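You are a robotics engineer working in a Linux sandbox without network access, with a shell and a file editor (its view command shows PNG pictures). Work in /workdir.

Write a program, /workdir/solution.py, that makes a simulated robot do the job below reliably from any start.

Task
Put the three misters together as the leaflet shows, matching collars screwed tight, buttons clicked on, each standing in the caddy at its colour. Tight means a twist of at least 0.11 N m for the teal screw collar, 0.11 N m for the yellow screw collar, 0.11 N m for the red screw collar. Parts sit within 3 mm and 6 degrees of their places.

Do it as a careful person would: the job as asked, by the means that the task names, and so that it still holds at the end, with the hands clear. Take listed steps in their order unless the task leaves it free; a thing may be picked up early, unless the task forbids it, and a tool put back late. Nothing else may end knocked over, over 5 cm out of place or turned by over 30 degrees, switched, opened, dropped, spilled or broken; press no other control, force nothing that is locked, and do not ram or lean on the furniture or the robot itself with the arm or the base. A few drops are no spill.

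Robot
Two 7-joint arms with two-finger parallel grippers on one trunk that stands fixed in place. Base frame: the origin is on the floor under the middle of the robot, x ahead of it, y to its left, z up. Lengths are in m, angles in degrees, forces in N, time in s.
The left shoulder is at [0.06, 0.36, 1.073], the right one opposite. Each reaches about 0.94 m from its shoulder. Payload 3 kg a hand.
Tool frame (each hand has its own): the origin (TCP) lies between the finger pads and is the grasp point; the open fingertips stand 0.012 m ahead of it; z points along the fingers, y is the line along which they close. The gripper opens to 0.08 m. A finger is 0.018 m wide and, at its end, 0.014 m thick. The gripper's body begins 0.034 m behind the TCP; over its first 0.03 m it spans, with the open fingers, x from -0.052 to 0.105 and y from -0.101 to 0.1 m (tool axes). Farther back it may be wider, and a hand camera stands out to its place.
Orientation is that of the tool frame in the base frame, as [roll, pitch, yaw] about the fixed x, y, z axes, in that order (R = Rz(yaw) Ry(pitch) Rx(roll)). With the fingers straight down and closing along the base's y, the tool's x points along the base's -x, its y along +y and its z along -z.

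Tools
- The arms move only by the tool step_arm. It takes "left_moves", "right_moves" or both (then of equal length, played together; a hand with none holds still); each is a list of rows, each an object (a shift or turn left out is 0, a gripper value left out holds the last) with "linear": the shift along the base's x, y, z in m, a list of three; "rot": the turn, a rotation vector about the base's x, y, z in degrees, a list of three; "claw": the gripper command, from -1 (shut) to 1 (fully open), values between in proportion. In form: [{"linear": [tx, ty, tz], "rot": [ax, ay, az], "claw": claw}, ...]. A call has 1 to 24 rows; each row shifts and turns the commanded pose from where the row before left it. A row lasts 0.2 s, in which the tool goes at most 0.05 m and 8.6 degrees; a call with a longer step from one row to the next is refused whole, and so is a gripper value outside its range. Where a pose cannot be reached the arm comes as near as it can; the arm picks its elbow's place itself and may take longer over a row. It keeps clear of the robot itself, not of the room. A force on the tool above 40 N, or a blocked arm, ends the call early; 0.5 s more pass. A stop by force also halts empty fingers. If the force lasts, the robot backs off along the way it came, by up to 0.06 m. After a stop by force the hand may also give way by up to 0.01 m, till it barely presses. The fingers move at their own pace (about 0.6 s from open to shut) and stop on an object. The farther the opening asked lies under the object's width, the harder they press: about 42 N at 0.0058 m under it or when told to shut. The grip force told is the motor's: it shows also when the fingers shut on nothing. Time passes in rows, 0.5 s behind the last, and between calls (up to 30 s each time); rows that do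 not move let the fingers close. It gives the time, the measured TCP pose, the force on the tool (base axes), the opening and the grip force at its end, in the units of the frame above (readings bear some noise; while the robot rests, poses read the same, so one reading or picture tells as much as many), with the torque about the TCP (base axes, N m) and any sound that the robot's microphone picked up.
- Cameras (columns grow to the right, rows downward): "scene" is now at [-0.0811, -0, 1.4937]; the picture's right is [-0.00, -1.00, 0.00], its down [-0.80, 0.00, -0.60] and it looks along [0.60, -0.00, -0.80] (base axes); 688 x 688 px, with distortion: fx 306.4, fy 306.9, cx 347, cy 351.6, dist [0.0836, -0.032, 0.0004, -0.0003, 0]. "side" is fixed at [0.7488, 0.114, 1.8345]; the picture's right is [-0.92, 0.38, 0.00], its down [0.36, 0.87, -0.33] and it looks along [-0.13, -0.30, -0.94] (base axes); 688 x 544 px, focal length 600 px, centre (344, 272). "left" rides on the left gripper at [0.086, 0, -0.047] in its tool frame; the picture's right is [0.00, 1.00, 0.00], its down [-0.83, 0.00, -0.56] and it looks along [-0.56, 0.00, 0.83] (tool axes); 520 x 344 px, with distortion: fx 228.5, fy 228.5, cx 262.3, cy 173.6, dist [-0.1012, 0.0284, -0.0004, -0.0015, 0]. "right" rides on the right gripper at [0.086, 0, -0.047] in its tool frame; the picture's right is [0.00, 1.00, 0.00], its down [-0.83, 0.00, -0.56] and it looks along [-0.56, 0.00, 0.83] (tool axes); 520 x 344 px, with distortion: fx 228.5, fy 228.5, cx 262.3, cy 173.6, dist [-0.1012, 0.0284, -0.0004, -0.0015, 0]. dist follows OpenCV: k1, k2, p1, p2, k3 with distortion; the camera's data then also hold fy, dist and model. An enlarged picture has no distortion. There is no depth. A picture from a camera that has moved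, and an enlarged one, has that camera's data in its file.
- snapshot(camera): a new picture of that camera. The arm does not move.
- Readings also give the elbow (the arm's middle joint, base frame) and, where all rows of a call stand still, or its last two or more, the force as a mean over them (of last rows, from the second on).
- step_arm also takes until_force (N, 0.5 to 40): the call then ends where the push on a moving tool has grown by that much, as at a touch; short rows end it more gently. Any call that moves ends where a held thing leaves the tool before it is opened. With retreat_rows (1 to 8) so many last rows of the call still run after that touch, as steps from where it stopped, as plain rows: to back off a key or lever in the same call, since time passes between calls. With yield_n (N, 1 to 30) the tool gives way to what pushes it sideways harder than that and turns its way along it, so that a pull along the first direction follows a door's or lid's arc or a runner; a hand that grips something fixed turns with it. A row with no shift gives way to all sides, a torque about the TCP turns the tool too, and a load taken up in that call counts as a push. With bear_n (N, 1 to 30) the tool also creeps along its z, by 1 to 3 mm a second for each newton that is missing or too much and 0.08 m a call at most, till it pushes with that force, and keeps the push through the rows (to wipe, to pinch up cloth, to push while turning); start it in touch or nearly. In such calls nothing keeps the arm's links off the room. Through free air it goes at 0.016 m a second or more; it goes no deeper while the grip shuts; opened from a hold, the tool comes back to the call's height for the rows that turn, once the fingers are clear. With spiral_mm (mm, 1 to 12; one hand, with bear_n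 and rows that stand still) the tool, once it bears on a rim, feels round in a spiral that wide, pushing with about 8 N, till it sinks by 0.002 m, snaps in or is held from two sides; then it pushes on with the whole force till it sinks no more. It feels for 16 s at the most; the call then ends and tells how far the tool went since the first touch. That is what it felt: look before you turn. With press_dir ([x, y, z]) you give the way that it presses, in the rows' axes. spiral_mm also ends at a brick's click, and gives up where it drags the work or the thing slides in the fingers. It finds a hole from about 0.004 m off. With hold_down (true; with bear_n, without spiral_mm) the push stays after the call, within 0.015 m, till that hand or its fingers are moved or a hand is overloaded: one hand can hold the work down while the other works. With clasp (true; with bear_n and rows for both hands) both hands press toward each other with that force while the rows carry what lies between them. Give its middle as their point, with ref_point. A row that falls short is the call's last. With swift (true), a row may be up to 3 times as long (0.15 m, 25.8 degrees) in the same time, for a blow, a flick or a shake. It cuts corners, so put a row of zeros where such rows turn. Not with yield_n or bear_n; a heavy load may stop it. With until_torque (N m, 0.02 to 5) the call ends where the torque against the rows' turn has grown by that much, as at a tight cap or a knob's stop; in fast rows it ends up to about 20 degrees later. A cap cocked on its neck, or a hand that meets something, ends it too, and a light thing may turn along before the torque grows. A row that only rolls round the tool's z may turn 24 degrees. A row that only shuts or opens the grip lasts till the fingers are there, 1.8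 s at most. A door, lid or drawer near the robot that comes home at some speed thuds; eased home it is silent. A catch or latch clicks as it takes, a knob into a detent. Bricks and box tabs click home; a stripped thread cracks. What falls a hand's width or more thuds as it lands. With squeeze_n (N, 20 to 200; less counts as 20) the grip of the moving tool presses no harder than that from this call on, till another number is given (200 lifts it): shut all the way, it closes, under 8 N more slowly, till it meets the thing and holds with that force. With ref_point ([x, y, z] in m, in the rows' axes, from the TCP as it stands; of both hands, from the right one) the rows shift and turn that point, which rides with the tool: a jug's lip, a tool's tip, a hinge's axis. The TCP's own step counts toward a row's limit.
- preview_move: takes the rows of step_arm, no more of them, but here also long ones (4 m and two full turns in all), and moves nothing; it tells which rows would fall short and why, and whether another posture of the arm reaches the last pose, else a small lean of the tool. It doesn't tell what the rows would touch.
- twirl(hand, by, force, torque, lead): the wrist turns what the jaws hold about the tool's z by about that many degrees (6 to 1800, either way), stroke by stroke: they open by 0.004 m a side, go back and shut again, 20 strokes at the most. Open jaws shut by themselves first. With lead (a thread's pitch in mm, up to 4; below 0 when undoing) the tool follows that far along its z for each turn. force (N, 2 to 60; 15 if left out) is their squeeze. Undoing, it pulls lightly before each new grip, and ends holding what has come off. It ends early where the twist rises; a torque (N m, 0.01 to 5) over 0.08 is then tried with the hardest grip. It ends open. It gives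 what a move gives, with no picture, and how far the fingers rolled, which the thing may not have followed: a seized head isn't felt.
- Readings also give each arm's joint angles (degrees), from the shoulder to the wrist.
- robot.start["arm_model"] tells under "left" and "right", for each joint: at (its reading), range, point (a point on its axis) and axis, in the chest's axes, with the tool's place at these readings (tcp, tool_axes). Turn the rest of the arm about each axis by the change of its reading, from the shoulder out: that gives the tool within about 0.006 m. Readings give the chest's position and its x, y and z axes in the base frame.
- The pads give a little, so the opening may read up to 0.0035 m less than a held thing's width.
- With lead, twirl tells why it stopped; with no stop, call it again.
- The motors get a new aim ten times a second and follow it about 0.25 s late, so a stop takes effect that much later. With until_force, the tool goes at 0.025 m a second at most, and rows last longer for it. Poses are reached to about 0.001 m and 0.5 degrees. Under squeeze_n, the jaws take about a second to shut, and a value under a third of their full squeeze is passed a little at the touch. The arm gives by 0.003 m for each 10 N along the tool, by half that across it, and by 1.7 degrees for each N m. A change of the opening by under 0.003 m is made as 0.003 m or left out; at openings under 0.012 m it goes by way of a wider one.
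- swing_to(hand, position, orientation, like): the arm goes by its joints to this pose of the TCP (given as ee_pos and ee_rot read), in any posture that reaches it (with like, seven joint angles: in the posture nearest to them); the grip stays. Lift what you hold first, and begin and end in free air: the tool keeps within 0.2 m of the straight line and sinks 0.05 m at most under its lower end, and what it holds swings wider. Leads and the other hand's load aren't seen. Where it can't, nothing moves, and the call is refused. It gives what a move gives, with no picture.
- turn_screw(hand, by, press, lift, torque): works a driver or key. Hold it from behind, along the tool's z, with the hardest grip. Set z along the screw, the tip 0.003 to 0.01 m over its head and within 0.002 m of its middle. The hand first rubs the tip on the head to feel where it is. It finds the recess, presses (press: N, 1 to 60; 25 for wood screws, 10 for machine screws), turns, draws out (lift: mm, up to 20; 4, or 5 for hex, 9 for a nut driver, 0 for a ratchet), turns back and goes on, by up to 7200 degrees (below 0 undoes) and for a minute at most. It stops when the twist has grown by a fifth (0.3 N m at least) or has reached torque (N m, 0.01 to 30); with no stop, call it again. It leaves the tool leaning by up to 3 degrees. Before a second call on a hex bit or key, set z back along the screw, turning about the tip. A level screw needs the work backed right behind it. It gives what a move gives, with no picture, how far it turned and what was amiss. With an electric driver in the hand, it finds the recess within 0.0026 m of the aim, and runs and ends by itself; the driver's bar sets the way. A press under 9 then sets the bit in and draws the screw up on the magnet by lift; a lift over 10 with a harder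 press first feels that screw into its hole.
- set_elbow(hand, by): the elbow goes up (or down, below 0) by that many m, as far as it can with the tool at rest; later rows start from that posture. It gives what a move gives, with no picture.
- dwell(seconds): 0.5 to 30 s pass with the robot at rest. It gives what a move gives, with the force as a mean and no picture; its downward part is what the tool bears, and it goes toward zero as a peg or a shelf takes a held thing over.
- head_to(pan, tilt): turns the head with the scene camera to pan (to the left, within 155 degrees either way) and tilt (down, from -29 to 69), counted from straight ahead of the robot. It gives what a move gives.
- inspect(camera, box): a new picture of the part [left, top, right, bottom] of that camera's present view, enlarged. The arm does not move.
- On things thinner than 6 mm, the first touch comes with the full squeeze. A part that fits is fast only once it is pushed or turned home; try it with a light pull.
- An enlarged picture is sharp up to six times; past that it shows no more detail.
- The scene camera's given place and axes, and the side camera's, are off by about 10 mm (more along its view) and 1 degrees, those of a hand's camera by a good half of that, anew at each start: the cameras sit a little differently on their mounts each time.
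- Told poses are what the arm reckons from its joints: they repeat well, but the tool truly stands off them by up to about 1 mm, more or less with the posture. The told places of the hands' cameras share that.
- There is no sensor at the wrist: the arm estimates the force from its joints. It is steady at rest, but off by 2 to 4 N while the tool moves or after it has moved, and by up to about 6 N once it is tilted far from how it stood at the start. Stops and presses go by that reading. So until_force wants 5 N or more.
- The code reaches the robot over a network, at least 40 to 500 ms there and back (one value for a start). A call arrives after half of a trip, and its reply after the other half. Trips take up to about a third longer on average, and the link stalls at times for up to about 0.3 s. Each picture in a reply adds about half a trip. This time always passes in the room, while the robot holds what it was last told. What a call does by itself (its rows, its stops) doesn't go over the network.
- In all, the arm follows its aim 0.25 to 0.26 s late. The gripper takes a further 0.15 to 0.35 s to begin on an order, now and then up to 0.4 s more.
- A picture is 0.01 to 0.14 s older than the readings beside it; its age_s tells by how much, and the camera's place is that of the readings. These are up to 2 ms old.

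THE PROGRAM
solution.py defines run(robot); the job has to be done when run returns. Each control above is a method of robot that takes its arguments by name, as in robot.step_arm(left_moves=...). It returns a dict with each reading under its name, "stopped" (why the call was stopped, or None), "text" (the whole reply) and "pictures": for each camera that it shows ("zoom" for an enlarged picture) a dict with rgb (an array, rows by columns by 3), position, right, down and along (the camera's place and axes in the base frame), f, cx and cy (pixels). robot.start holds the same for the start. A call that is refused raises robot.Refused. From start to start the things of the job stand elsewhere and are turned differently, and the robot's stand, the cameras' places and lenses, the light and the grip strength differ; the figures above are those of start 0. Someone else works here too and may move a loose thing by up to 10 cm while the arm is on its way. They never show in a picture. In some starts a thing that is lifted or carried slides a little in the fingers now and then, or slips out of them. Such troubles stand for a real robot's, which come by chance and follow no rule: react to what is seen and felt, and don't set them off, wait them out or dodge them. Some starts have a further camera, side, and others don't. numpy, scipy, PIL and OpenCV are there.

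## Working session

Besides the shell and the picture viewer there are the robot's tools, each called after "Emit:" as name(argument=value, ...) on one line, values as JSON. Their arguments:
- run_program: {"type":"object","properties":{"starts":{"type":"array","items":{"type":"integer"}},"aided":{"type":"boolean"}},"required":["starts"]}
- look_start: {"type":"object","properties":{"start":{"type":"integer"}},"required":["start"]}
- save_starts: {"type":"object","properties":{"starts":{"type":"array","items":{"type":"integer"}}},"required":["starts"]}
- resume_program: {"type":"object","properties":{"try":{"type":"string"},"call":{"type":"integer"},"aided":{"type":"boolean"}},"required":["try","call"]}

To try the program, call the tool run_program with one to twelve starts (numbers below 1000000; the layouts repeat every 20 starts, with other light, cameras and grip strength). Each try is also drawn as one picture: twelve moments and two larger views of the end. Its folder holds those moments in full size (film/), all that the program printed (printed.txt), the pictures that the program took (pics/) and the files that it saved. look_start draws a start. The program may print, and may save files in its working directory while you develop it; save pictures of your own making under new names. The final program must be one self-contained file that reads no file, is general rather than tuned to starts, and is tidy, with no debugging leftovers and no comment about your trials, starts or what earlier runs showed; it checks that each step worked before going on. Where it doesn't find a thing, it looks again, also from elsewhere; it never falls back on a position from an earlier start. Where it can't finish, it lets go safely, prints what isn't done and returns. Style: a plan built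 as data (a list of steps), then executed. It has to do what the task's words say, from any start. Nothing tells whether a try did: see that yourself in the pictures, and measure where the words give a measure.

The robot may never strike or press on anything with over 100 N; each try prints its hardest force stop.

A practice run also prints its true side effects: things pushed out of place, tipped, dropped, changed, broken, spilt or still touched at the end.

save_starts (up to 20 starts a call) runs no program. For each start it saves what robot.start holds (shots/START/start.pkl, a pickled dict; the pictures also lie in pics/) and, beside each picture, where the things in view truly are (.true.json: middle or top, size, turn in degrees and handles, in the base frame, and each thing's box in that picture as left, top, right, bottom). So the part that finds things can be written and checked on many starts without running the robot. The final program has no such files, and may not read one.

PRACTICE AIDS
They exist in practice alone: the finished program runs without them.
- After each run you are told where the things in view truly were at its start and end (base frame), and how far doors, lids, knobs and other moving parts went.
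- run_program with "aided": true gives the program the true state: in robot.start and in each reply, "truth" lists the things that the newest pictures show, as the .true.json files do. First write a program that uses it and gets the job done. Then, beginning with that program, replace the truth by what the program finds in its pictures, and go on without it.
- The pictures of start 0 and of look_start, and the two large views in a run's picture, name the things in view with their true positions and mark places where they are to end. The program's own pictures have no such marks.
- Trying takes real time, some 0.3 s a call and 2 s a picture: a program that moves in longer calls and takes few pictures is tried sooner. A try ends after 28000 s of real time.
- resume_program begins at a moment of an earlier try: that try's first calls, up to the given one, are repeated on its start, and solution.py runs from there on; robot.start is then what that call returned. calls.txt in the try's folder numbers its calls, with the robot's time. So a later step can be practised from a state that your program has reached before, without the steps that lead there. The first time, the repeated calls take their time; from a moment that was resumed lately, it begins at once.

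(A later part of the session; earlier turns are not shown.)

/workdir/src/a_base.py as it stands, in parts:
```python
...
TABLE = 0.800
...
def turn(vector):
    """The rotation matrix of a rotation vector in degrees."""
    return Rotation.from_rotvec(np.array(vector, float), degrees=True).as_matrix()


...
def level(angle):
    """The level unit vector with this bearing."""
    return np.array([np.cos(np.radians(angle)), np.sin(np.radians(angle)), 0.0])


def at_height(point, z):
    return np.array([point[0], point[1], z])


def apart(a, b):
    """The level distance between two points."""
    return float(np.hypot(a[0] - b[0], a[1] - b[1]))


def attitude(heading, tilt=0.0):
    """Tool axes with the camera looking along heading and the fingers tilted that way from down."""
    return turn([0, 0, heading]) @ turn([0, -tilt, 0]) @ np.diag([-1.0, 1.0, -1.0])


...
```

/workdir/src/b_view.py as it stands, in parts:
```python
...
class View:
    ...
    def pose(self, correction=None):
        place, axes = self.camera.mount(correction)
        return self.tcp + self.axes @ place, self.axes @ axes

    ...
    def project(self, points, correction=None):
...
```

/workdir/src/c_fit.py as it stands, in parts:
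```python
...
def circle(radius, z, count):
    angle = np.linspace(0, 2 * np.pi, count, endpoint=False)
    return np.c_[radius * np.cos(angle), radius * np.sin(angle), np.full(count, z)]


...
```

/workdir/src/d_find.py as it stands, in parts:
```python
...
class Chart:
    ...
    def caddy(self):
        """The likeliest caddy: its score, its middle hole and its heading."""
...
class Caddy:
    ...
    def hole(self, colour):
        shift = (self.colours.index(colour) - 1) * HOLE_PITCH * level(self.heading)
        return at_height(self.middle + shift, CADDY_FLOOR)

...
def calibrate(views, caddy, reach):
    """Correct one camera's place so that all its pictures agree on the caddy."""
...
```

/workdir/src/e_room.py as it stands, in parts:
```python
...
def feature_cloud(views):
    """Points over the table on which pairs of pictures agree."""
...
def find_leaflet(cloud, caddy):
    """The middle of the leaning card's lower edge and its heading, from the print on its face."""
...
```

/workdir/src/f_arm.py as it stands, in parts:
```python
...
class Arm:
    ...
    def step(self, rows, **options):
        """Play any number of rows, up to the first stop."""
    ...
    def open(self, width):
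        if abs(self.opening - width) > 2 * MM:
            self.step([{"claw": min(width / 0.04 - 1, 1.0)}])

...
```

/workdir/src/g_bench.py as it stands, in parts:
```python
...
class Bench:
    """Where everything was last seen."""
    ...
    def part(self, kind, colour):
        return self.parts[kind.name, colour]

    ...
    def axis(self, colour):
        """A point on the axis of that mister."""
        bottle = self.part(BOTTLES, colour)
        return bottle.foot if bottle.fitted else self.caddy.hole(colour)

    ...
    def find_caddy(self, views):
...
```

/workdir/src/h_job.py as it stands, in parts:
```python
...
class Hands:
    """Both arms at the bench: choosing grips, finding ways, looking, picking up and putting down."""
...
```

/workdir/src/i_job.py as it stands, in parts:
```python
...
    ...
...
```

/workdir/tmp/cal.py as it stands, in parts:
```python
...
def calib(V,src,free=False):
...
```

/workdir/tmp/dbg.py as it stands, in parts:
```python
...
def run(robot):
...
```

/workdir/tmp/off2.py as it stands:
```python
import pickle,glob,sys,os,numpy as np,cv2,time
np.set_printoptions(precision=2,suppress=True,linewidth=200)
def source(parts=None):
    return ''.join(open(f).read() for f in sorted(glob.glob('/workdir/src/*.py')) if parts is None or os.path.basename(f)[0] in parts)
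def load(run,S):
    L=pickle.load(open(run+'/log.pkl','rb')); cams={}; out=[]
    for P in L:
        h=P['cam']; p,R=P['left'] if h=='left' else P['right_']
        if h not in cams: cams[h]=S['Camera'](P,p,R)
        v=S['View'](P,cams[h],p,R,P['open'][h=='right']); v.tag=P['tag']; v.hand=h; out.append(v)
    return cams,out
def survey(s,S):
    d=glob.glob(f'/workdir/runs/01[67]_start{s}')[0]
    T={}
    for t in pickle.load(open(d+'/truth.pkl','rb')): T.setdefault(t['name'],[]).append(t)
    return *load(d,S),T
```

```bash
            heading += 8 * self.variety * self.chance.uniform(-1, 1)
            self.travel(arm, Pose(np.array(tcp), heading, tilt))
            views.append(arm.look())
        return views

    def calibrate(self, arm, views):
        """Correct this arm's camera on the caddy, first from afar and then from near."""
        bench = self.bench
        arm.camera.white = measure_white(views)
        if bench.caddy is None:
            bench.find_caddy(views)
        calibrate(views, bench.caddy, 0.018)
        bench.leaflet = bench.leaflet or find_leaflet(feature_cloud(views), bench.caddy)
        span = at_height(bench.caddy.middle - arm.shoulder, 0.0)
        tcp = at_height(arm.shoulder + unit(span) * min(np.linalg.norm(span), 0.74), TABLE + 0.165)
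        near = []
        for roll in (60, -40, -140):
            pose = Pose(tcp, bearing(span) + arm.sign * roll)
            if self.room(arm, *stacked([pose]), arm.opening, ())[0] > 0.01:
                self.travel(arm, pose)
                near.append(arm.look(bench.caddy.points))
        if calibrate(views + near, bench.caddy, 0.003) < GOOD_FIT:
            raise Trouble(f"the {arm.side} camera's pictures do not agree on the caddy")
        arm.camera.calibrated = True

    def survey(self):
        views = []
        for arm in sorted(self.arms, key=lambda a: apart(a.tcp, a.rest.tcp) < 0.02) if self.bench.stand else self.arms:
            own = self.sweep(arm)
            if not arm.camera.calibrated:
                self.calibrate(arm, own)
            views += own
        self.bench.read(views)

    def view_of(self, arm, points, skip, margin=0.01):
        view = arm.look(points, margin)
        self.bench.hide_in_front(view, points.reshape(-1, 3).mean(0), skip)
        if arm.hold:
            view.cover(arm.tcp + arm.hold.points @ arm.axes.T)
        return view

    def sight(self, arm, part):
        """Measure where a part is, from near."""
        shape = part.kind.shape
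        view = self.view_of(arm, part.foot + shape.rings(), [part, *self.around(part)])
        foot, share = fit_upright(view, shape, part.foot, 0.009)
        if share < GOOD_FIT or part.surface and paint_share(view, shape, foot, part.surface) < 0.3:
            self.bench.doubted.append((part.kind.name, part.foot))
            raise Trouble(f"{part} is not where it was seen")
        part.foot = at_height(foot, part.foot[2])

    # ---- picking up and putting down

    def pick(self, arm, part, grip):
        self.park(self.other(arm))
        kind = part.kind
        arm.open(kind.opening)
        self.travel(arm, grip.shifted(LOOK_RISE * UP))
        self.sight(arm, part)
        self.close_on(arm, kind, [part], kind.grip(part.foot, grip.heading, grip.tilt))
        self.lift(arm, self.clear_height(part))

    def close_on(self, arm, kind, parts, grip):
        """Sink from above onto parts, of which the first is the lowest, and grip them."""
        if self.room(arm, *stacked([grip]), kind.opening, parts + self.around(parts[0]))[0] < 1 * MM:
            raise Trouble(f"there is no room to grip {parts[0]}")
        arm.settle(grip.above(arm.tcp[2]))
        if arm.touch(grip.tcp[2]) and arm.tcp[2] > grip.tcp[2] + 2.5 * MM:
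            raise Trouble(f"the hand met something over {parts[0]}")
        arm.settle(Pose(at_height(grip.tcp, arm.tcp[2]), grip.heading, grip.tilt))
        arm.shut(kind.width)
        pose = arm.pose
        offset = (parts[0].foot - pose.tcp) @ turn([0, 0, pose.heading]) * (1, 0, 1)
        arm.hold = Hold(kind, parts, offset, pose.tilt)

    @staticmethod
    def foot_in(arm):
        return arm.tcp + arm.axes @ arm.hold.point

    def lift(self, arm, height):
        """Raise what is held till its foot is at this height."""
        arm.move(arm.pose.shifted((height - self.foot_in(arm)[2]) * UP), 0.015)

    def inspect_hold(self, arm):
        hold = arm.hold
        if not arm.grips(hold.kind.width):
            raise Trouble(f"{hold.parts[0]} has left the hand")
        if hold.refit(arm.look(arm.tcp + hold.points @ arm.axes.T)) < GOOD_FIT:
            raise Trouble(f"{hold.parts[0]} does not sit in the fingers as it should")

    def lower(self, arm, heading, stops):
        """Lower what is held, with its foot through these places. True if it rests at the last."""
        hold = arm.hold
        for foot in stops:
            last = foot is stops[-1]
            goal = hold.pose(foot, heading)
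            arm.settle(Pose(at_height(goal.tcp, arm.tcp[2]), heading, hold.tilt), hold.point)
            if arm.touch(goal.tcp[2] - 5 * MM * last):
                break
        return abs(self.foot_in(arm)[2] - stops[-1][2]) < 3.5 * MM

    def release(self, arm, foot):
        """Let go of what is held, whose foot now rests at this place, and rise."""
        hold, arm.hold = arm.hold, None
        shift = foot - hold.parts[0].foot
        for part in hold.parts:
            part.foot = part.foot + shift
        arm.open(hold.kind.opening)
        arm.move(arm.pose.shifted(LOOK_RISE * UP), 0.015)

    def best_heading(self, arm, foot, costs):
        headings = arm.headings(foot)
        cost = costs[0] + np.abs(headings - arm.pose.heading) / 500
        if not np.isfinite(cost.min()):
            raise Trouble(f"the {arm.side} hand has no room at {np.round(foot, 3)}")
        return headings[cost.argmin()]

    def put_down(self, arm, foot):
        """Stand what is held on a free place."""
        hold = arm.hold
        heading = self.best_heading(arm, foot, self.costs(arm, hold.kind, foot, 0.03, [hold.tilt], hold.parts))
        self.travel(arm, hold.pose(foot + 0.03 * UP, heading))
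        self.inspect_hold(arm)
        if not self.lower(arm, heading, [foot + 0.01 * UP, foot]):
            raise Trouble(f"{hold.parts[0]} met something on the way down")
        self.release(arm, foot)


def stacked(poses):
    """The places and the axes of these poses as two arrays."""
    angles = [(-pose.tilt, pose.heading) for pose in poses]
    axes = Rotation.from_euler("yz", angles, degrees=True).as_matrix() * (-1, 1, -1)
    return np.array([pose.tcp for pose in poses]), axes


def free_turn(costs):
    """For each grip, the degrees that the hand can turn clockwise from it."""
    free = np.zeros(costs.shape)
    for j in range(costs.shape[1] - 2, -1, -1):
        free[:, j] = np.where(costs[:, j + 1] < AWKWARD, free[:, j + 1] + 10, 0)
    return free
E
cat > src/i_job.py <<'E'


# ---------------------------------------------------------------------------- the job

class Job(Hands):
    """The steps of the leaflet."""

    def __init__(self, robot):
        super().__init__(robot)
        self.turned = dict.fromkeys(COLOURS, 0.0)

    def fetch(self, kind, colour):
        """Pick a part up so that it can go into its mister, by way of a free place if need be."""
        part = self.bench.part(kind, colour)
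        if part.foot is None:
            raise Trouble(f"{part} is not to be seen")

        def straight():
            return self.choose(part, TILTS, lambda arm: self.seat_costs(arm, kind, colour, TILTS))

        cost, arm, grip = straight()
        if cost > 2 * AWKWARD and kind is not PUMPS:
            other_cost, *way = self.choose(part, STEEP_TILTS, lambda arm: self.costs(
                arm, kind, self.bench.free_spot(arm, part), 0.03, STEEP_TILTS, [part]))
            if other_cost + AWKWARD < cost:
                self.pick(way[0], part, way[1])
                self.put_down(way[0], self.bench.free_spot(way[0], part))
                cost, arm, grip = straight()
        if arm is None:
            raise Trouble(f"no hand can take {part} to its place")
        self.pick(arm, part, grip)
        return arm

    def sight_hole(self, arm, colour):
        caddy = self.bench.caddy
        view = self.view_of(arm, caddy.points, arm.hold.parts)
        self.bench.hide(view, [part for c in COLOURS if c != colour for part in self.bench.mister(c)])
        numbers, share = align([view], Caddy.outline, Caddy.pose, caddy.numbers, (0.004, 0.004, 2), 0.005)
        if share < GOOD_FIT:
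            raise Trouble("the caddy is not where it was seen")
        self.bench.move_caddy(numbers)
        return caddy.hole(colour)

    def sight_mister(self, arm, colour, shapes, rise=0.1 * MM):
        """Measure the places of these shapes, each given with its height, on a mister's axis."""
        feet = [at_height(self.bench.axis(colour), z) for _, z in shapes]
        points = np.vstack([foot + shape.rings() for (shape, _), foot in zip(shapes, feet)])
        view = self.view_of(arm, points, self.bench.mister(colour) + (arm.hold.parts if arm.hold else []), 0.006)
        fits = [fit_upright(view, shape, foot, 0.004, rise) for (shape, _), foot in zip(shapes, feet)]
        if min(share for _, share in fits) < GOOD_FIT:
            raise Trouble(f"the {colour} mister does not look as it should")
        return [foot for foot, _ in fits]

    def aim(self, arm, colour):
        """Where the held part's axis has to be when it is near its seat, and when it is on it."""
        kind = arm.hold.kind
        if kind in (BOTTLES, MISTERS):
            return [self.sight_hole(arm, colour)] * 2
        if kind is PUMPS:
            return self.sight_mister(arm, colour, [(NECK, CADDY_FLOOR)]) * 2
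        if kind is COLLARS:
            neck, pump = self.sight_mister(arm, colour, [(NECK, CADDY_FLOOR), (PUMP, PUMPS.seat)])
            return [(neck + pump) / 2] * 2
        return self.sight_mister(arm, colour, [(CAPPED, COLLAR_HOME)]) * 2

    def insert(self, arm, colour):
        """Lower what is held onto its seat in the mister. Returns the place of its foot."""
        hold, kind = arm.hold, arm.hold.kind
        for attempt in range(3):
            axis = self.bench.axis(colour)
            costs = self.seat_costs(arm, kind, colour, [hold.tilt])
            if attempt:
                costs = costs + 2.0 * (np.abs(arm.headings(axis) - arm.pose.heading) < 50)
            heading = self.best_heading(arm, axis, costs)
            self.travel(arm, hold.pose(at_height(axis, kind.over), heading))
            self.inspect_hold(arm)
            near, seat = self.aim(arm, colour)
            if self.lower(arm, heading, [at_height(near, kind.near), at_height(seat, kind.seat)]):
                return at_height(seat, kind.seat)
            self.lift(arm, kind.over)
        raise Trouble(f"{hold.parts[0]} does not go home")

    def stand_bottle(self, colour):
        bottle = self.bench.part(BOTTLES, colour)
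        arm = self.fetch(BOTTLES, colour)
        self.release(arm, self.insert(arm, colour))
        bottle.foot = at_height(self.sight_mister(arm, colour, [(NECK, CADDY_FLOOR)])[0], CADDY_FLOOR)
        bottle.fitted = True

    def drop_in_pump(self, colour):
        pump = self.bench.part(PUMPS, colour)
        for _ in range(3):
            arm = self.fetch(PUMPS, colour)
            self.release(arm, self.insert(arm, colour))
            neck, foot = self.sight_mister(arm, colour, [(NECK, CADDY_FLOOR), (PUMP, PUMPS.seat)])
            pump.foot = at_height(foot, PUMPS.seat)
            if apart(neck, foot) < 1.3 * MM:
                break
        pump.fitted = True

    def stroke(self, arm, colour):
        """Press on the held collar and turn it clockwise as far as the hand can go."""
        axis, pose = self.foot_in(arm), arm.pose
        headings = arm.headings(axis)
        index = np.abs(headings - pose.heading).argmin()
        angle = free_turn(self.seat_costs(arm, COLLARS, colour, [pose.tilt]) - 4)[0, index]
        angle = min(angle, max(THREAD_TURN - self.turned[colour], 30))
        arm.bear(SCREW_PRESS, [{}] * 4)
        if angle:
            arm.bear(SCREW_PRESS, arm.roll(-angle, axis))
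        self.turned[colour] += pose.heading - arm.pose.heading
        arm.bear(1, [{}] * 3)

    def start_collar(self, colour):
        collar = self.bench.part(COLLARS, colour)
        arm = self.fetch(COLLARS, colour)
        foot = self.insert(arm, colour)
        collar.fitted = True
        self.stroke(arm, colour)
        self.release(arm, at_height(foot, self.foot_in(arm)[2]))

    def take_collar(self, colour):
        """Grip a collar on its mister, at the start of the longest turn that a hand can make."""
        collar = self.bench.part(COLLARS, colour)
        choices = []
        for arm in self.arms:
            cost = self.seat_costs(arm, COLLARS, colour, TILTS) + 0.5 * (apart(arm.tcp, arm.rest.tcp) < 0.02)
            i, j = np.unravel_index(cost.argmin(), cost.shape)
            choices.append((cost[i, j], arm, arm.headings(collar.foot)[j], TILTS[i]))
        cost, arm, heading, tilt = min(choices, key=lambda choice: choice[0])
        if not np.isfinite(cost):
            raise Trouble(f"no hand has room at {collar}")
        self.park(self.other(arm))
        arm.open(COLLARS.opening)
        self.travel(arm, COLLARS.grip(collar.foot, heading, tilt).shifted(LOOK_RISE * UP))
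        foot, = self.sight_mister(arm, colour, [(COLLAR, collar.foot[2])], 0.5 * MM)
        collar.foot = foot
        self.close_on(arm, COLLARS, [collar], COLLARS.grip(foot, heading, tilt))
        return arm

    def screw_down(self, colour):
        for _ in range(10):
            if self.turned[colour] > THREAD_TURN - 20:
                break
            arm = self.take_collar(colour)
            self.stroke(arm, colour)
            self.release(arm, at_height(self.bench.part(COLLARS, colour).foot, self.foot_in(arm)[2]))

    def twist_reading(self, arm, angle):
        """Turn the hand that has the collar; the twist between the two hands as they then tell it."""
        helper = self.other(arm)
        rows = {f"{arm.side}_moves": [{"rot": [0, 0, angle / 2 - 0.3]}, {"rot": [0, 0, angle / 2 + 0.3]}],
                f"{helper.side}_moves": [{"linear": [0, 0, 0.3 * MM]}, {"linear": [0, 0, -0.3 * MM]}]}
        stopped = self.link.call("step_arm", **rows).get("stopped")
        if stopped:
            raise Trouble(f"the twist was stopped: {stopped}")
        return (arm.reading("ft_torque")[2] - helper.reading("ft_torque")[2]) / 2

    def twist(self, arm):
        """With the bottle in the other hand, turn the collar till it is tight."""
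        start = arm.pose
        for _ in range(8):
            slack = np.mean([self.twist_reading(arm, 0.0) for _ in range(8)])
            twists = []
            while start.heading - arm.pose.heading < 80:
                twists.append(self.twist_reading(arm, -2.0) - slack)
                if len(twists) >= 5 and np.mean(twists[-5:]) > TIGHT:
                    return
            arm.open(COLLARS.opening)
            arm.settle(Pose(arm.tcp, start.heading, start.tilt))
            arm.shut(COLLARS.width)
        raise Trouble("the collar turns without getting tight")

    def tighten(self, colour):
        """Lift the mister by its collar, twist it tight in both hands and stand it back."""
        arm = self.take_collar(colour)
        helper, hold = self.other(arm), arm.hold
        bottle = self.bench.part(BOTTLES, colour)
        drop = hold.parts[0].foot[2] - bottle.foot[2]
        hold = arm.hold = Hold(MISTERS, self.bench.mister(colour), hold.offset - drop * UP, hold.tilt)
        self.lift(arm, MISTERS.over)
        meeting = hold.pose(np.array([0.55, 0.05 * arm.sign, TABLE + 0.245]), -30 * arm.sign)
        self.travel(arm, meeting)
        self.inspect_hold(arm)
        arm.settle(hold.pose(self.foot_in(arm), meeting.heading))
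        heading = 70 * arm.sign
        body = Pose(self.foot_in(arm) + 0.028 * UP - 0.003 * level(heading), heading, 90.0)
        way = [Pose(np.array([0.55, 0.35 * helper.sign, 1.15]), heading, 30.0),
               body.shifted(-0.15 * level(heading)), body.shifted(-0.04 * level(heading))]
        helper.open(0.08)
        for pose in way:
            helper.move(pose)
        try:
            helper.settle(body)
            helper.shut(2 * BOTTLE.radius)
            self.twist(arm)
        finally:
            helper.open(0.08)
            for pose in (*way[::-1], helper.rest):
                helper.move(pose)
        self.release(arm, self.insert(arm, colour))
        self.sight_mister(arm, colour, [(CAPPED, COLLAR_HOME)])

    def click_button(self, colour):
        button = self.bench.part(BUTTONS, colour)
        arm = self.fetch(BUTTONS, colour)
        self.link.heard = ""
        foot = self.insert(arm, colour)
        for force in (16, 26):
            if "snap" not in self.link.heard:
                arm.bear(force, [{}] * 6)
        arm.bear(1, [{}] * 3)
        self.release(arm, foot)
        if "snap" not in self.link.heard:
            raise Trouble(f"{button} did not click")
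        button.fitted = True
        self.sight_mister(arm, colour, [(BUTTON, BUTTONS.seat - MM)])

    def let_go(self):
        """Put away what the hands hold and raise them."""
        for arm in self.arms:
            if arm.hold and not arm.grips(arm.hold.kind.width):
                for part in arm.hold.parts:
                    part.foot, part.fitted = None, False
                arm.hold = None
            if arm.hold:
                self.put_down(arm, self.bench.free_spot(arm, arm.hold.parts[0]))
            if arm.tcp[2] < TABLE + 0.16:
                arm.move(arm.pose.above(TABLE + 0.16), 0.02)
E
cat > src/j_plan.py <<'E'


# ---------------------------------------------------------------------------- the plan

@dataclass(frozen=True)
class Step:
    text: str
    action: object
    colour: str = None


def for_each(*steps):
    return [Step(text.format(colour), action, colour) for colour in COLOURS for text, action in steps]


PLAN = [
    Step("find the caddy and the parts", Job.survey),
    *for_each(("stand the {} bottle in the caddy", Job.stand_bottle)),
    *for_each(("put a pump into the {} bottle", Job.drop_in_pump)),
    Step("look for the collars and buttons again", Job.survey),
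    *for_each(("start the {} collar on its thread", Job.start_collar),
              ("screw the {} collar down", Job.screw_down),
              ("twist the {} collar tight", Job.tighten)),
    *for_each(("click a button onto the {} mister", Job.click_button)),
]


def attempt(job, step):
    """Do a step, looking round afresh after each failure. True if it worked."""
    for tried in range(ATTEMPTS):
        job.variety = 0.7 * tried
        try:
            if tried and step.colour:
                job.survey()
            step.action(job, *[step.colour] * bool(step.colour))
            return True
        except Trouble as trouble:
            print(f"{step.text}: {trouble}")
            job.let_go()
    return False


def run(robot):
    job, undone = Job(robot), []
    for step in PLAN:
        if any(earlier.colour in (step.colour, None) for earlier in undone) or not attempt(job, step):
            undone.append(step)
    for arm in job.arms:
        job.park(arm)
    for step in undone:
        print(f"Not done: {step.text}")
    if not undone:
        print("All three misters are put together and stand in the caddy.")
E
python - <<'E'
s=open('/workdir/src/a_base.py').read()
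s=s.replace('''

class Trouble''','''
# How the work is done.
ATTEMPTS = 4
GOOD_FIT = 0.55             # share of a model's outline that has to lie on edges
FULL_STRETCH = 0.714        # from shoulder to wrist
LOOK_RISE = 0.045           # the hand looks from this far above a grip
AWKWARD = 6.0               # a grip that costs more is avoided
TILTS = (0, -7, 7, -14, 14, -20, 20)
STEEP_TILTS = (*TILTS, -30, -40, -50)
THREAD_TURN = 820           # degrees; the bottle turns along once its collar is down
SCREW_PRESS = 14            # N
TIGHT = 0.26                # N m, with a margin over the 0.11 asked for the noise of the readings

# Where each hand takes its pictures of the table: TCP, heading, tilt.
SURVEY = {
    "right": ((0.48, -0.40, 1.15, 20, 0), (0.52, -0.46, 1.15, 25, 0), (0.54, -0.34, 1.16, 15, 0),
              (0.62, -0.28, 1.15, 60, -10), (0.66, -0.12, 1.14, 110, -15), (0.62, -0.02, 1.13, 0, -10),
              (0.60, 0.00, 1.13, -70, -10), (0.50, -0.06, 1.15, 0, -30)),
    "left": ((0.50, 0.22, 1.14, -30, -10), (0.60, 0.14, 1.13, -110, -10), (0.68, 0.06, 1.14, -50, -15),
             (0.56, 0.08, 1.13, 60, -10), (0.54, 0.06, 1.15, -10, -32)),
}


class Trouble''',1)
open('/workdir/src/a_base.py','w').write(s)
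s=open('/workdir/src/b_view.py').read()
s=s.replace("        self.correction = np.zeros(6)\n","        self.correction, self.calibrated = np.zeros(6), False\n")
open('/workdir/src/b_view.py','w').write(s)
s=open('/workdir/src/d_find.py').read()
s=s.replace('''    def place(self, numbers):''','''    @property
    def points(self):
        origin, axes = self.pose(self.numbers)
        return origin + self.outline(None, None)[0] @ axes.T

    def place(self, numbers):''')
open('/workdir/src/d_find.py','w').write(s)
E
cat > tmp/dbg.py <<'E'


# DEV HOOKS
import pickle as _pk, sys as _sys, traceback as _tb
np.set_printoptions(precision=1,suppress=True,linewidth=200)
LOG=[]; _J={}; _T={}
def _say(*a): print('%7.1f'%_J['job'].link.state['time_s'],*a,flush=True)
def _caller():
    f=_sys._getframe(2); n=[]
    while f and len(n)<6:
        if not f.f_code.co_name.startswith(('_','<')): n.append(f.f_code.co_name)
        f=f.f_back
    return n
_call=Link.call
def _c(self,control,**k):
    r=_call(self,control,**k)
    if r.get('stopped') and 'until_force' not in k: _say('STOP',control,r['stopped'])
    if r.get('heard'): _say('HEARD',r['heard'])
    return r
Link.call=_c
_look=Arm.look
def _l(self,points=None,margin=.008):
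    v=_look(self,points,margin); st=self.link.state
    P=dict(jpg=cv2.imencode('.jpg',v.rgb,[cv2.IMWRITE_JPEG_QUALITY,98,cv2.IMWRITE_JPEG_SAMPLING_FACTOR,cv2.IMWRITE_JPEG_SAMPLING_FACTOR_444])[1],f=v.focal[0],fy=v.focal[1],cx=v.centre[0]+.5,cy=v.centre[1]+.5,dist=v.dist)
    P.update(cam=self.side,tag=[n for n in _caller() if n!='view_of'][0],tcp=v.tcp,axes=v.axes,open=v.opening,truth=st.get('truth'),t=st['time_s'],corr=self.camera.correction.copy(),white=self.camera.white,mount=(self.camera.place,self.camera.axes),fits=[],hold=self.hold and (self.hold.kind.name,self.hold.offset.copy(),self.hold.tilt))
    v.log=P; v.index=len(LOG); LOG.append(P); return v
Arm.look=_l
def _near(view,p,word=None):
    T=[t for t in view.log['truth'] or [] if 'foot_top_z' in t and (word is None or word in t['name'])]
    if not T: return ''
    t=min(T,key=lambda t:apart(t['centre'],p)); return 'true %s d %s z %s tilt %s'%(t['name'],(np.array(t['centre'][:2])-p[:2])*1e3,t['foot_top_z'],t.get('tilt'))
_NAMES={id(v):k for k,v in list(globals().items()) if isinstance(v,Shape)}
_WORD={'NECK':'bottle','BOTTLE':'bottle','PUMP':'pump','COLLAR':'collar','BUTTON':'button','CAPPED':'pump','MISTER':'bottle','WHOLE_PUMP':'pump'}
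_align=align
def align(views,outline,pose,start,spread,reach,correction=lambda x:None):
    x,share=_align(views,outline,pose,start,spread,reach,correction)
    if len(views)==1:
        v=views[0]; o,R=pose(x); px=v.project(o+outline(v,x)[0]@R.T); v.log['fits'].append(dict(start=np.array(start),x=x,share=share,px=px[sample(v.open,px)>.99])); v.log['mask']=cv2.imencode('.png',(v.open*255).astype(np.uint8))[1]
        if outline is Caddy.outline: _say('  #%d caddy %.2f shift'%(v.index,share),(x-start)*[1e3,1e3,1])
    else: _say('  calib %.2f'%share,x*[1e3,1e3,1,1e3,1e3,1e3,10,10,10])
    return x,share
_fu=fit_upright
def fit_upright(view,shape,foot,reach,rise=.1*MM):
    x,share=_fu(view,shape,foot,reach,rise); n=_NAMES.get(id(shape),'?'); view.log['fits'][-1]['shape']=n
    _say('  #%d %s %.2f'%(view.index,n,share),x*1e3,'shift',(x-foot)*1e3,_near(view,x,_WORD.get(n))); return x,share
_ps=paint_share
def paint_share(view,shape,foot,surface):
    p=_ps(view,shape,foot,surface); _say('     paint %.2f'%p); return p
_refit=Hold.refit
def _r(self,view):
    o,t=self.offset.copy(),self.tilt; s=_refit(self,view); foot=view.tcp+view.axes@self.point
    _say('  #%d hold %s %.2f'%(view.index,self.kind.name,s),o*1e3,'d',(self.offset-o)*1e3,'dtilt %.1f'%(self.tilt-t),'z %.1f'%(foot[2]*1e3),_near(view,foot,_WORD[_NAMES[id(self.kind.whole)]])); return s
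Hold.refit=_r
def _wrap(cls,name,after):
    f=getattr(cls,name)
    def _g(self,*a,**k):
        r=f(self,*a,**k); after(self,r,*a); return r
    setattr(cls,name,_g)
_wrap(Hands,'choose',lambda s,r,part,*a:_say('choose',part,'%.1f'%r[0],r[1] and (r[1].side,int(r[2].heading),r[2].tilt)))
_wrap(Hands,'lower',lambda s,r,arm,h,stops:_say('  lower',r,'h %d'%h,(s.foot_in(arm)-stops[-1])*1e3,arm.reading('wrist_force')))
_wrap(Hands,'close_on',lambda s,r,arm,*a:_say('  grip',arm.side,'%.1f'%(arm.opening*1e3),arm.hold.offset*1e3,'F %.0f'%arm.reading('grip_force')))
_wrap(Job,'stroke',lambda s,r,arm,c:_say('  stroke',int(s.turned[c]),'z %.1f'%(s.foot_in(arm)[2]*1e3),arm.reading('joint angles')[6]))
_TW=[]
_wrap(Job,'twist_reading',lambda s,r,arm,a:_TW.append(r))
def _tw(s,r,arm): _say('  twist',np.round(np.array(_TW)*100).astype(int)); _TW.clear()
_wrap(Job,'twist',_tw)
def _rd(b,r,views):
    T={}
    for v in views:
        for t in v.log['truth'] or []: T[t['name'],tuple(np.round(t['centre'],2))]=t
    class _V: log=dict(truth=list(T.values()))
    _say('read caddy',b.caddy.numbers*[1e3,1e3,1],'stand',b.stand,'leaflet',b.leaflet and (b.leaflet[0]*1e3,b.leaflet[1]),'bare',len(b.bare))
    for p in b.parts.values():
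        if not p.fitted:
            n='' if p.foot is None else _near(_V,p.foot,p.kind.name); print('        ',p,None if p.foot is None else p.foot*1e3,n.split(' z ')[0])
_wrap(Bench,'read',_rd)
_init=Job.__init__
def _i(self,robot): _init(self,robot); _J['job']=self
Job.__init__=_i
_attempt=attempt
def attempt(job,step):
    _say('==',step.text); r=_attempt(job,step); _pk.dump(LOG,open('log.pkl','wb')); return r
_run=run
def run(robot):
    try: _run(robot)
    except Exception: _tb.print_exc(file=_sys.stdout)
    finally: _pk.dump(LOG,open('log.pkl','wb')); _say('end')
E
cat > tmp/build.sh <<'E'
#!/bin/bash
cd /workdir; if [ "$1" = clean ]; then cat src/*.py > solution.py; else cat src/*.py tmp/dbg.py > solution.py; fi; python -c "import solution" && wc -l solution.py
E
chmod +x tmp/build.sh; tmp/build.sh; python -m pyflakes solution.py 2>&1 | head
```

```text
1663 solution.py
python3.13: No module named pyflakes
```

```bash
cd /workdir && cat > tmp/mock.py <<'E'
import sys; sys.path.insert(0,'tmp')
from off2 import *
exec(source())
C=pickle.load(open('tmp/calib.pkl','rb'))
class Mock:
    class Refused(Exception): pass
    def __init__(s):
        s.p={'left':np.array([.514,.21,1.13]),'right':np.array([.478,-.267,1.08])}; s.R={h:attitude(0) for h in s.p}; s.o={h:.08 for h in s.p}; s.t=0; s.start=s.read()
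    def read(s):
        d={'time_s':s.t,'heard':'snap'}
        for h in s.p: d.update({h+'_ee_pos':s.p[h].copy(),h+'_ee_rot':Rotation.from_matrix(s.R[h]).as_euler('xyz',degrees=True),h+'_opening':s.o[h]})
        return d
    def step_arm(s,left_moves=(),right_moves=(),**k):
        for h,rows in (('left',left_moves),('right',right_moves)):
            for r in rows:
                s.p[h]=s.p[h]+r.get('linear',0); s.R[h]=turn(r.get('rot',(0,0,0)))@s.R[h]; s.t+=.2
                if 'claw' in r: s.o[h]=(r['claw']+1)*.04; s.t+=1
        s.t+=.8
        return s.read()
def setup(s):
    f=f'tmp/bench{s}.pkl'
    if not os.path.exists(f):
        cams,V,T=survey(s,globals())
        for h,cm in cams.items(): cm.correction,cm.white=C[s][0][h]
        b=Bench(); b.find_caddy(V); calibrate([v for v in V if v.hand=='right'],b.caddy,.004)
        for h,cm in cams.items(): cm.correction,cm.white=C[s][0][h]
        b.leaflet=find_leaflet(feature_cloud(V),b.caddy); b.read(V)
        for cm in cams.values(): cm.picture=None
        pickle.dump((b.caddy,b.stand,b.leaflet,{k:p.foot for k,p in b.parts.items()},b.bare,cams,T),open(f,'wb'))
    return pickle.load(open(f,'rb'))
def nop(*a,**k): pass
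Hands.survey=Hands.sight=Hands.inspect_hold=Job.twist=nop
Job.sight_hole=lambda s,arm,c:s.bench.caddy.hole(c)
Job.sight_mister=lambda s,arm,c,shapes,rise=0:[at_height(s.bench.axis(c),z) for _,z in shapes]
def _shut(s,w): s.link.robot.o[s.side]=w; s.link.state=s.link.robot.read()
Arm.shut=_shut
_lower=Hands.lower
def lower(s,arm,h,stops): _lower(s,arm,h,stops); arm.step([{'linear':[0,0,.005]}]); return True
Hands.lower=lower
_ch=Hands.choose; OUT=[]
def choose(s,part,tilts,on):
    r=_ch(s,part,tilts,on); OUT.append('%s%s:%.1f%s'%(part.kind.name[:2],'!'*(len(tilts)>7),r[0],r[1] and r[1].side[0]+str(r[2].tilt))); return r
Hands.choose=choose
_st=Job.stroke
def stroke(s,arm,c): a=s.turned[c]; _st(s,arm,c); OUT.append('%d'%(s.turned[c]-a)+arm.side[0]+('%d'%round(arm.pose.tilt) if abs(arm.pose.tilt)>1 else ''))
Job.stroke=stroke
_init=Job.__init__
for s in [int(a) for a in sys.argv[1:]] or range(20):
    cad,st,lf,feet,bare,cams,T=setup(s); errs=[]
    for (k,c),f in feet.items():
        e=min(apart(t['centre'],f) for n,ts in T.items() if k in n and (k in('pump','button') or c in n) for t in ts) if f is not None else 9
        if e>.006: errs.append((k,c,round(e,3)))
    def init(j,robot):
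        _init(j,robot); b=j.bench; b.caddy,b.stand,b.leaflet,b.bare=cad,st,lf,bare
        for k,f in feet.items(): b.parts[k].foot=f
        for a in j.arms: a.camera=cams[a.side]
    Job.__init__=init; OUT.clear(); t0=time.time(); m=Mock()
    print('==',s,errs,lf and (lf[0]+.0985*level(lf[1]+90),lf[1]),[(t['centre'],t['yaw']) for t in T.get('mister leaflet',[])[:1]],len(bare))
    run(m); print('  ',' '.join(OUT),'| %.0fs cpu, %.0fs robot'%(time.time()-t0,m.t),flush=True)
E
timeout 550 python tmp/mock.py 0 1 8 4
```

```text
== 0 [] (array([ 0.93, -0.3 ,  0.8 ]), np.float64(-45.0)) [([0.934, -0.308, 0.933], -45.0)] 825Traceback (most recent call last):
  File "/workdir/tmp/mock.py", line 59, in <module>
    run(m); print('  ',' '.join(OUT),'| %.0fs cpu, %.0fs robot'%(time.time()-t0,m.t),flush=True)
    ~~~^^^
  File "<string>", line 1569, in run
  File "<string>", line 1558, in attempt
  File "<string>", line 1182, in survey
  File "<string>", line 1156, in sweep
  File "<string>", line 835, in look
  File "<string>", line 707, in call
AttributeError: 'Mock' object has no attribute 'dwell'
```

```bash
cd /workdir && wc -l src/*.py && sed -i 's/^Hands.survey=Hands.sight/PLAN=[p for p in PLAN if p.colour]\nHands.survey=Hands.sight/' tmp/mock.py && timeout 550 python tmp/mock.py 0 1 8 4
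```

```text
  121 src/a_base.py
  109 src/b_view.py
  176 src/c_fit.py
  171 src/d_find.py
  117 src/e_room.py
  154 src/f_arm.py
  204 src/g_bench.py
  242 src/h_job.py
  229 src/i_job.py
   53 src/j_plan.py
 1576 total
== 0 [] (array([ 0.93, -0.3 ,  0.8 ]), np.float64(-45.0)) [([0.934, -0.308, 0.933], -45.0)] 825
start the red collar on its thread: no hand can take the red mister's collar to its place
start the red collar on its thread: no hand can take the red mister's collar to its place
start the red collar on its thread: no hand can take the red mister's collar to its place
start the red collar on its thread: no hand can take the red mister's collar to its place
Not done: start the red collar on its thread
Not done: screw the red collar down
Not done: twist the red collar tight
Not done: click a button onto the red mister
   bo:0.0r0 bo:0.1r0 bo:0.0r0 pu:0.0r0 pu:0.0r0 pu:0.0r0 co:1.5r-7 299r-7 300r 220r co:1.2r7 300r7 300r 219r co:infNone co!:infNone co:infNone co!:infNone co:infNone co!:infNone co:infNone co!:infNone bu:0.0r0 bu:0.1r0 | 9s cpu, 452s robot
== 1 [] (array([ 0.93, -0.26,  0.8 ]), np.float64(-44.0)) [([0.939, -0.263, 0.933], -43.0)] 703
All three misters are put together and stand in the caddy.
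   bo:0.0r0 bo:1.2l7 bo:0.0l0 pu:0.0l0 pu:0.0l0 pu:0.0l0 co:8.8r20 179r20 299r 299r 40r co:6.0r20 209r20 299r 299r co:0.5r0 299r 299r 220r bu:2.1r20 bu:0.0r0 bu:0.0r0 | 7s cpu, 637s robot
== 8 [('bottle', 'red', 0.497)] (array([0.68, 0.14, 0.8 ]), np.float64(-136.0)) [] 763
stand the teal bottle in the caddy: no hand can take the teal mister's bottle to its place
stand the teal bottle in the caddy: no hand can take the teal mister's bottle to its place
stand the teal bottle in the caddy: no hand can take the teal mister's bottle to its place
stand the teal bottle in the caddy: no hand can take the teal mister's bottle to its place
stand the yellow bottle in the caddy: no hand can take the yellow mister's bottle to its place
stand the yellow bottle in the caddy: no hand can take the yellow mister's bottle to its place
stand the yellow bottle in the caddy: no hand can take the yellow mister's bottle to its place
stand the yellow bottle in the caddy: no hand can take the yellow mister's bottle to its place
stand the red bottle in the caddy: no hand can take the red mister's bottle to its place
stand the red bottle in the caddy: no hand can take the red mister's bottle to its place
stand the red bottle in the caddy: no hand can take the red mister's bottle to its place
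stand the red bottle in the caddy: no hand can take the red mister's bottle to its place
Not done: stand the teal bottle in the caddy
Not done: stand the yellow bottle in the caddy
Not done: stand the red bottle in the caddy
Not done: put a pump into the teal bottle
Not done: put a pump into the yellow bottle
Not done: put a pump into the red bottle
Not done: start the teal collar on its thread
Not done: screw the teal collar down
Not done: twist the teal collar tight
Not done: start the yellow collar on its thread
Not done: screw the yellow collar down
Not done: twist the yellow collar tight
Not done: start the red collar on its thread
Not done: screw the red collar down
Not done: twist the red collar tight
Not done: click a button onto the teal mister
Not done: click a button onto the yellow mister
Not done: click a button onto the red mister
   bo:infNone bo!:3.4r20 bo:infNone bo:infNone bo!:0.4r0 bo:infNone bo:infNone bo!:0.4r0 bo:infNone bo:infNone bo!:0.4r0 bo:infNone bo:infNone bo!:0.0r0 bo:infNone bo:infNone bo!:0.1r0 bo:infNone bo:infNone bo!:0.5r0 bo:infNone bo:infNone bo!:0.7r0 bo:infNone bo:infNone bo!:infNone bo:infNone bo!:infNone bo:infNone bo!:infNone bo:infNone bo!:infNone | 9s cpu, 169s robot
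== 4 [] (array([ 0.99, -0.3 ,  0.8 ]), np.float64(-44.0)) [] 871
start the red collar on its thread: no hand can take the red mister's collar to its place
start the red collar on its thread: no hand can take the red mister's collar to its place
start the red collar on its thread: no hand can take the red mister's collar to its place
start the red collar on its thread: no hand can take the red mister's collar to its place
Not done: start the red collar on its thread
Not done: screw the red collar down
Not done: twist the red collar tight
Not done: click a button onto the red mister
   bo:0.0r0 bo:1.9r14 bo:0.5l0 pu:0.0l0 pu:0.0l0 pu:0.0l0 co:1.1r0 300r 299r 220r co:1.3r0 299r 299l 220l co:infNone co!:infNone co:infNone co!:infNone co:infNone co!:infNone co:infNone co!:infNone bu:0.0l0 bu:0.0l0 | 8s cpu, 455s robot<string>:707: UserWarning: Gimbal lock detected. Setting third angle to zero since it is not possible to uniquely determine all angles.
<string>:1489: UserWarning: Gimbal lock detected. Setting third angle to zero since it is not possible to uniquely determine all angles.
```

```bash
cd /workdir && cat > tmp/t11.py <<'E'
import sys; sys.path.insert(0,'tmp')
from off2 import *
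exec(source('abcde'))
ims=[]
for k,s in enumerate((12,18)):
    run=f'runs/018_start{s}'; L=pickle.load(open(run+'/log.pkl','rb'))
    cams,V=load(run,globals())
    tr={}
    for P in L:
        for t in P['truth'] or []: tr[t['name']]=t
    T=tr['mister leaflet']; c=np.array(T['centre']); R=turn([0,0,T['yaw']])
    for h in cams: cams[h].correction=[P for P in L if P['cam']==h][-1]['corr']
    W=[v for v in V if v.tag=='survey']
    P=np.array([(-.21,-.0985,0),(-.21,.054,.265),(-.16,-.0985,0),(-.16,.0965,0),(-.16,.02,.205),(.21,-.0985,0),(.21,.054,.265)])@R.T+at_height(c,TABLE)
    for v in [W[5],W[6],W[9]]:
        im=v.rgb[...,::-1].copy()
        for i,j in((0,1),(2,3),(3,4),(0,5),(1,6)):
            for p in v.project(np.linspace(P[i],P[j],11)): cv2.circle(im,(int(p[0]),int(p[1])),1,(255,0,255),-1)
        ims.append(im[::-1,::-1])
cv2.imwrite('tmp/a.png',np.vstack([np.hstack(ims[i:i+3]) for i in range(0,6,3)]))
E
python tmp/t11.py
```

```text
(no output)
```

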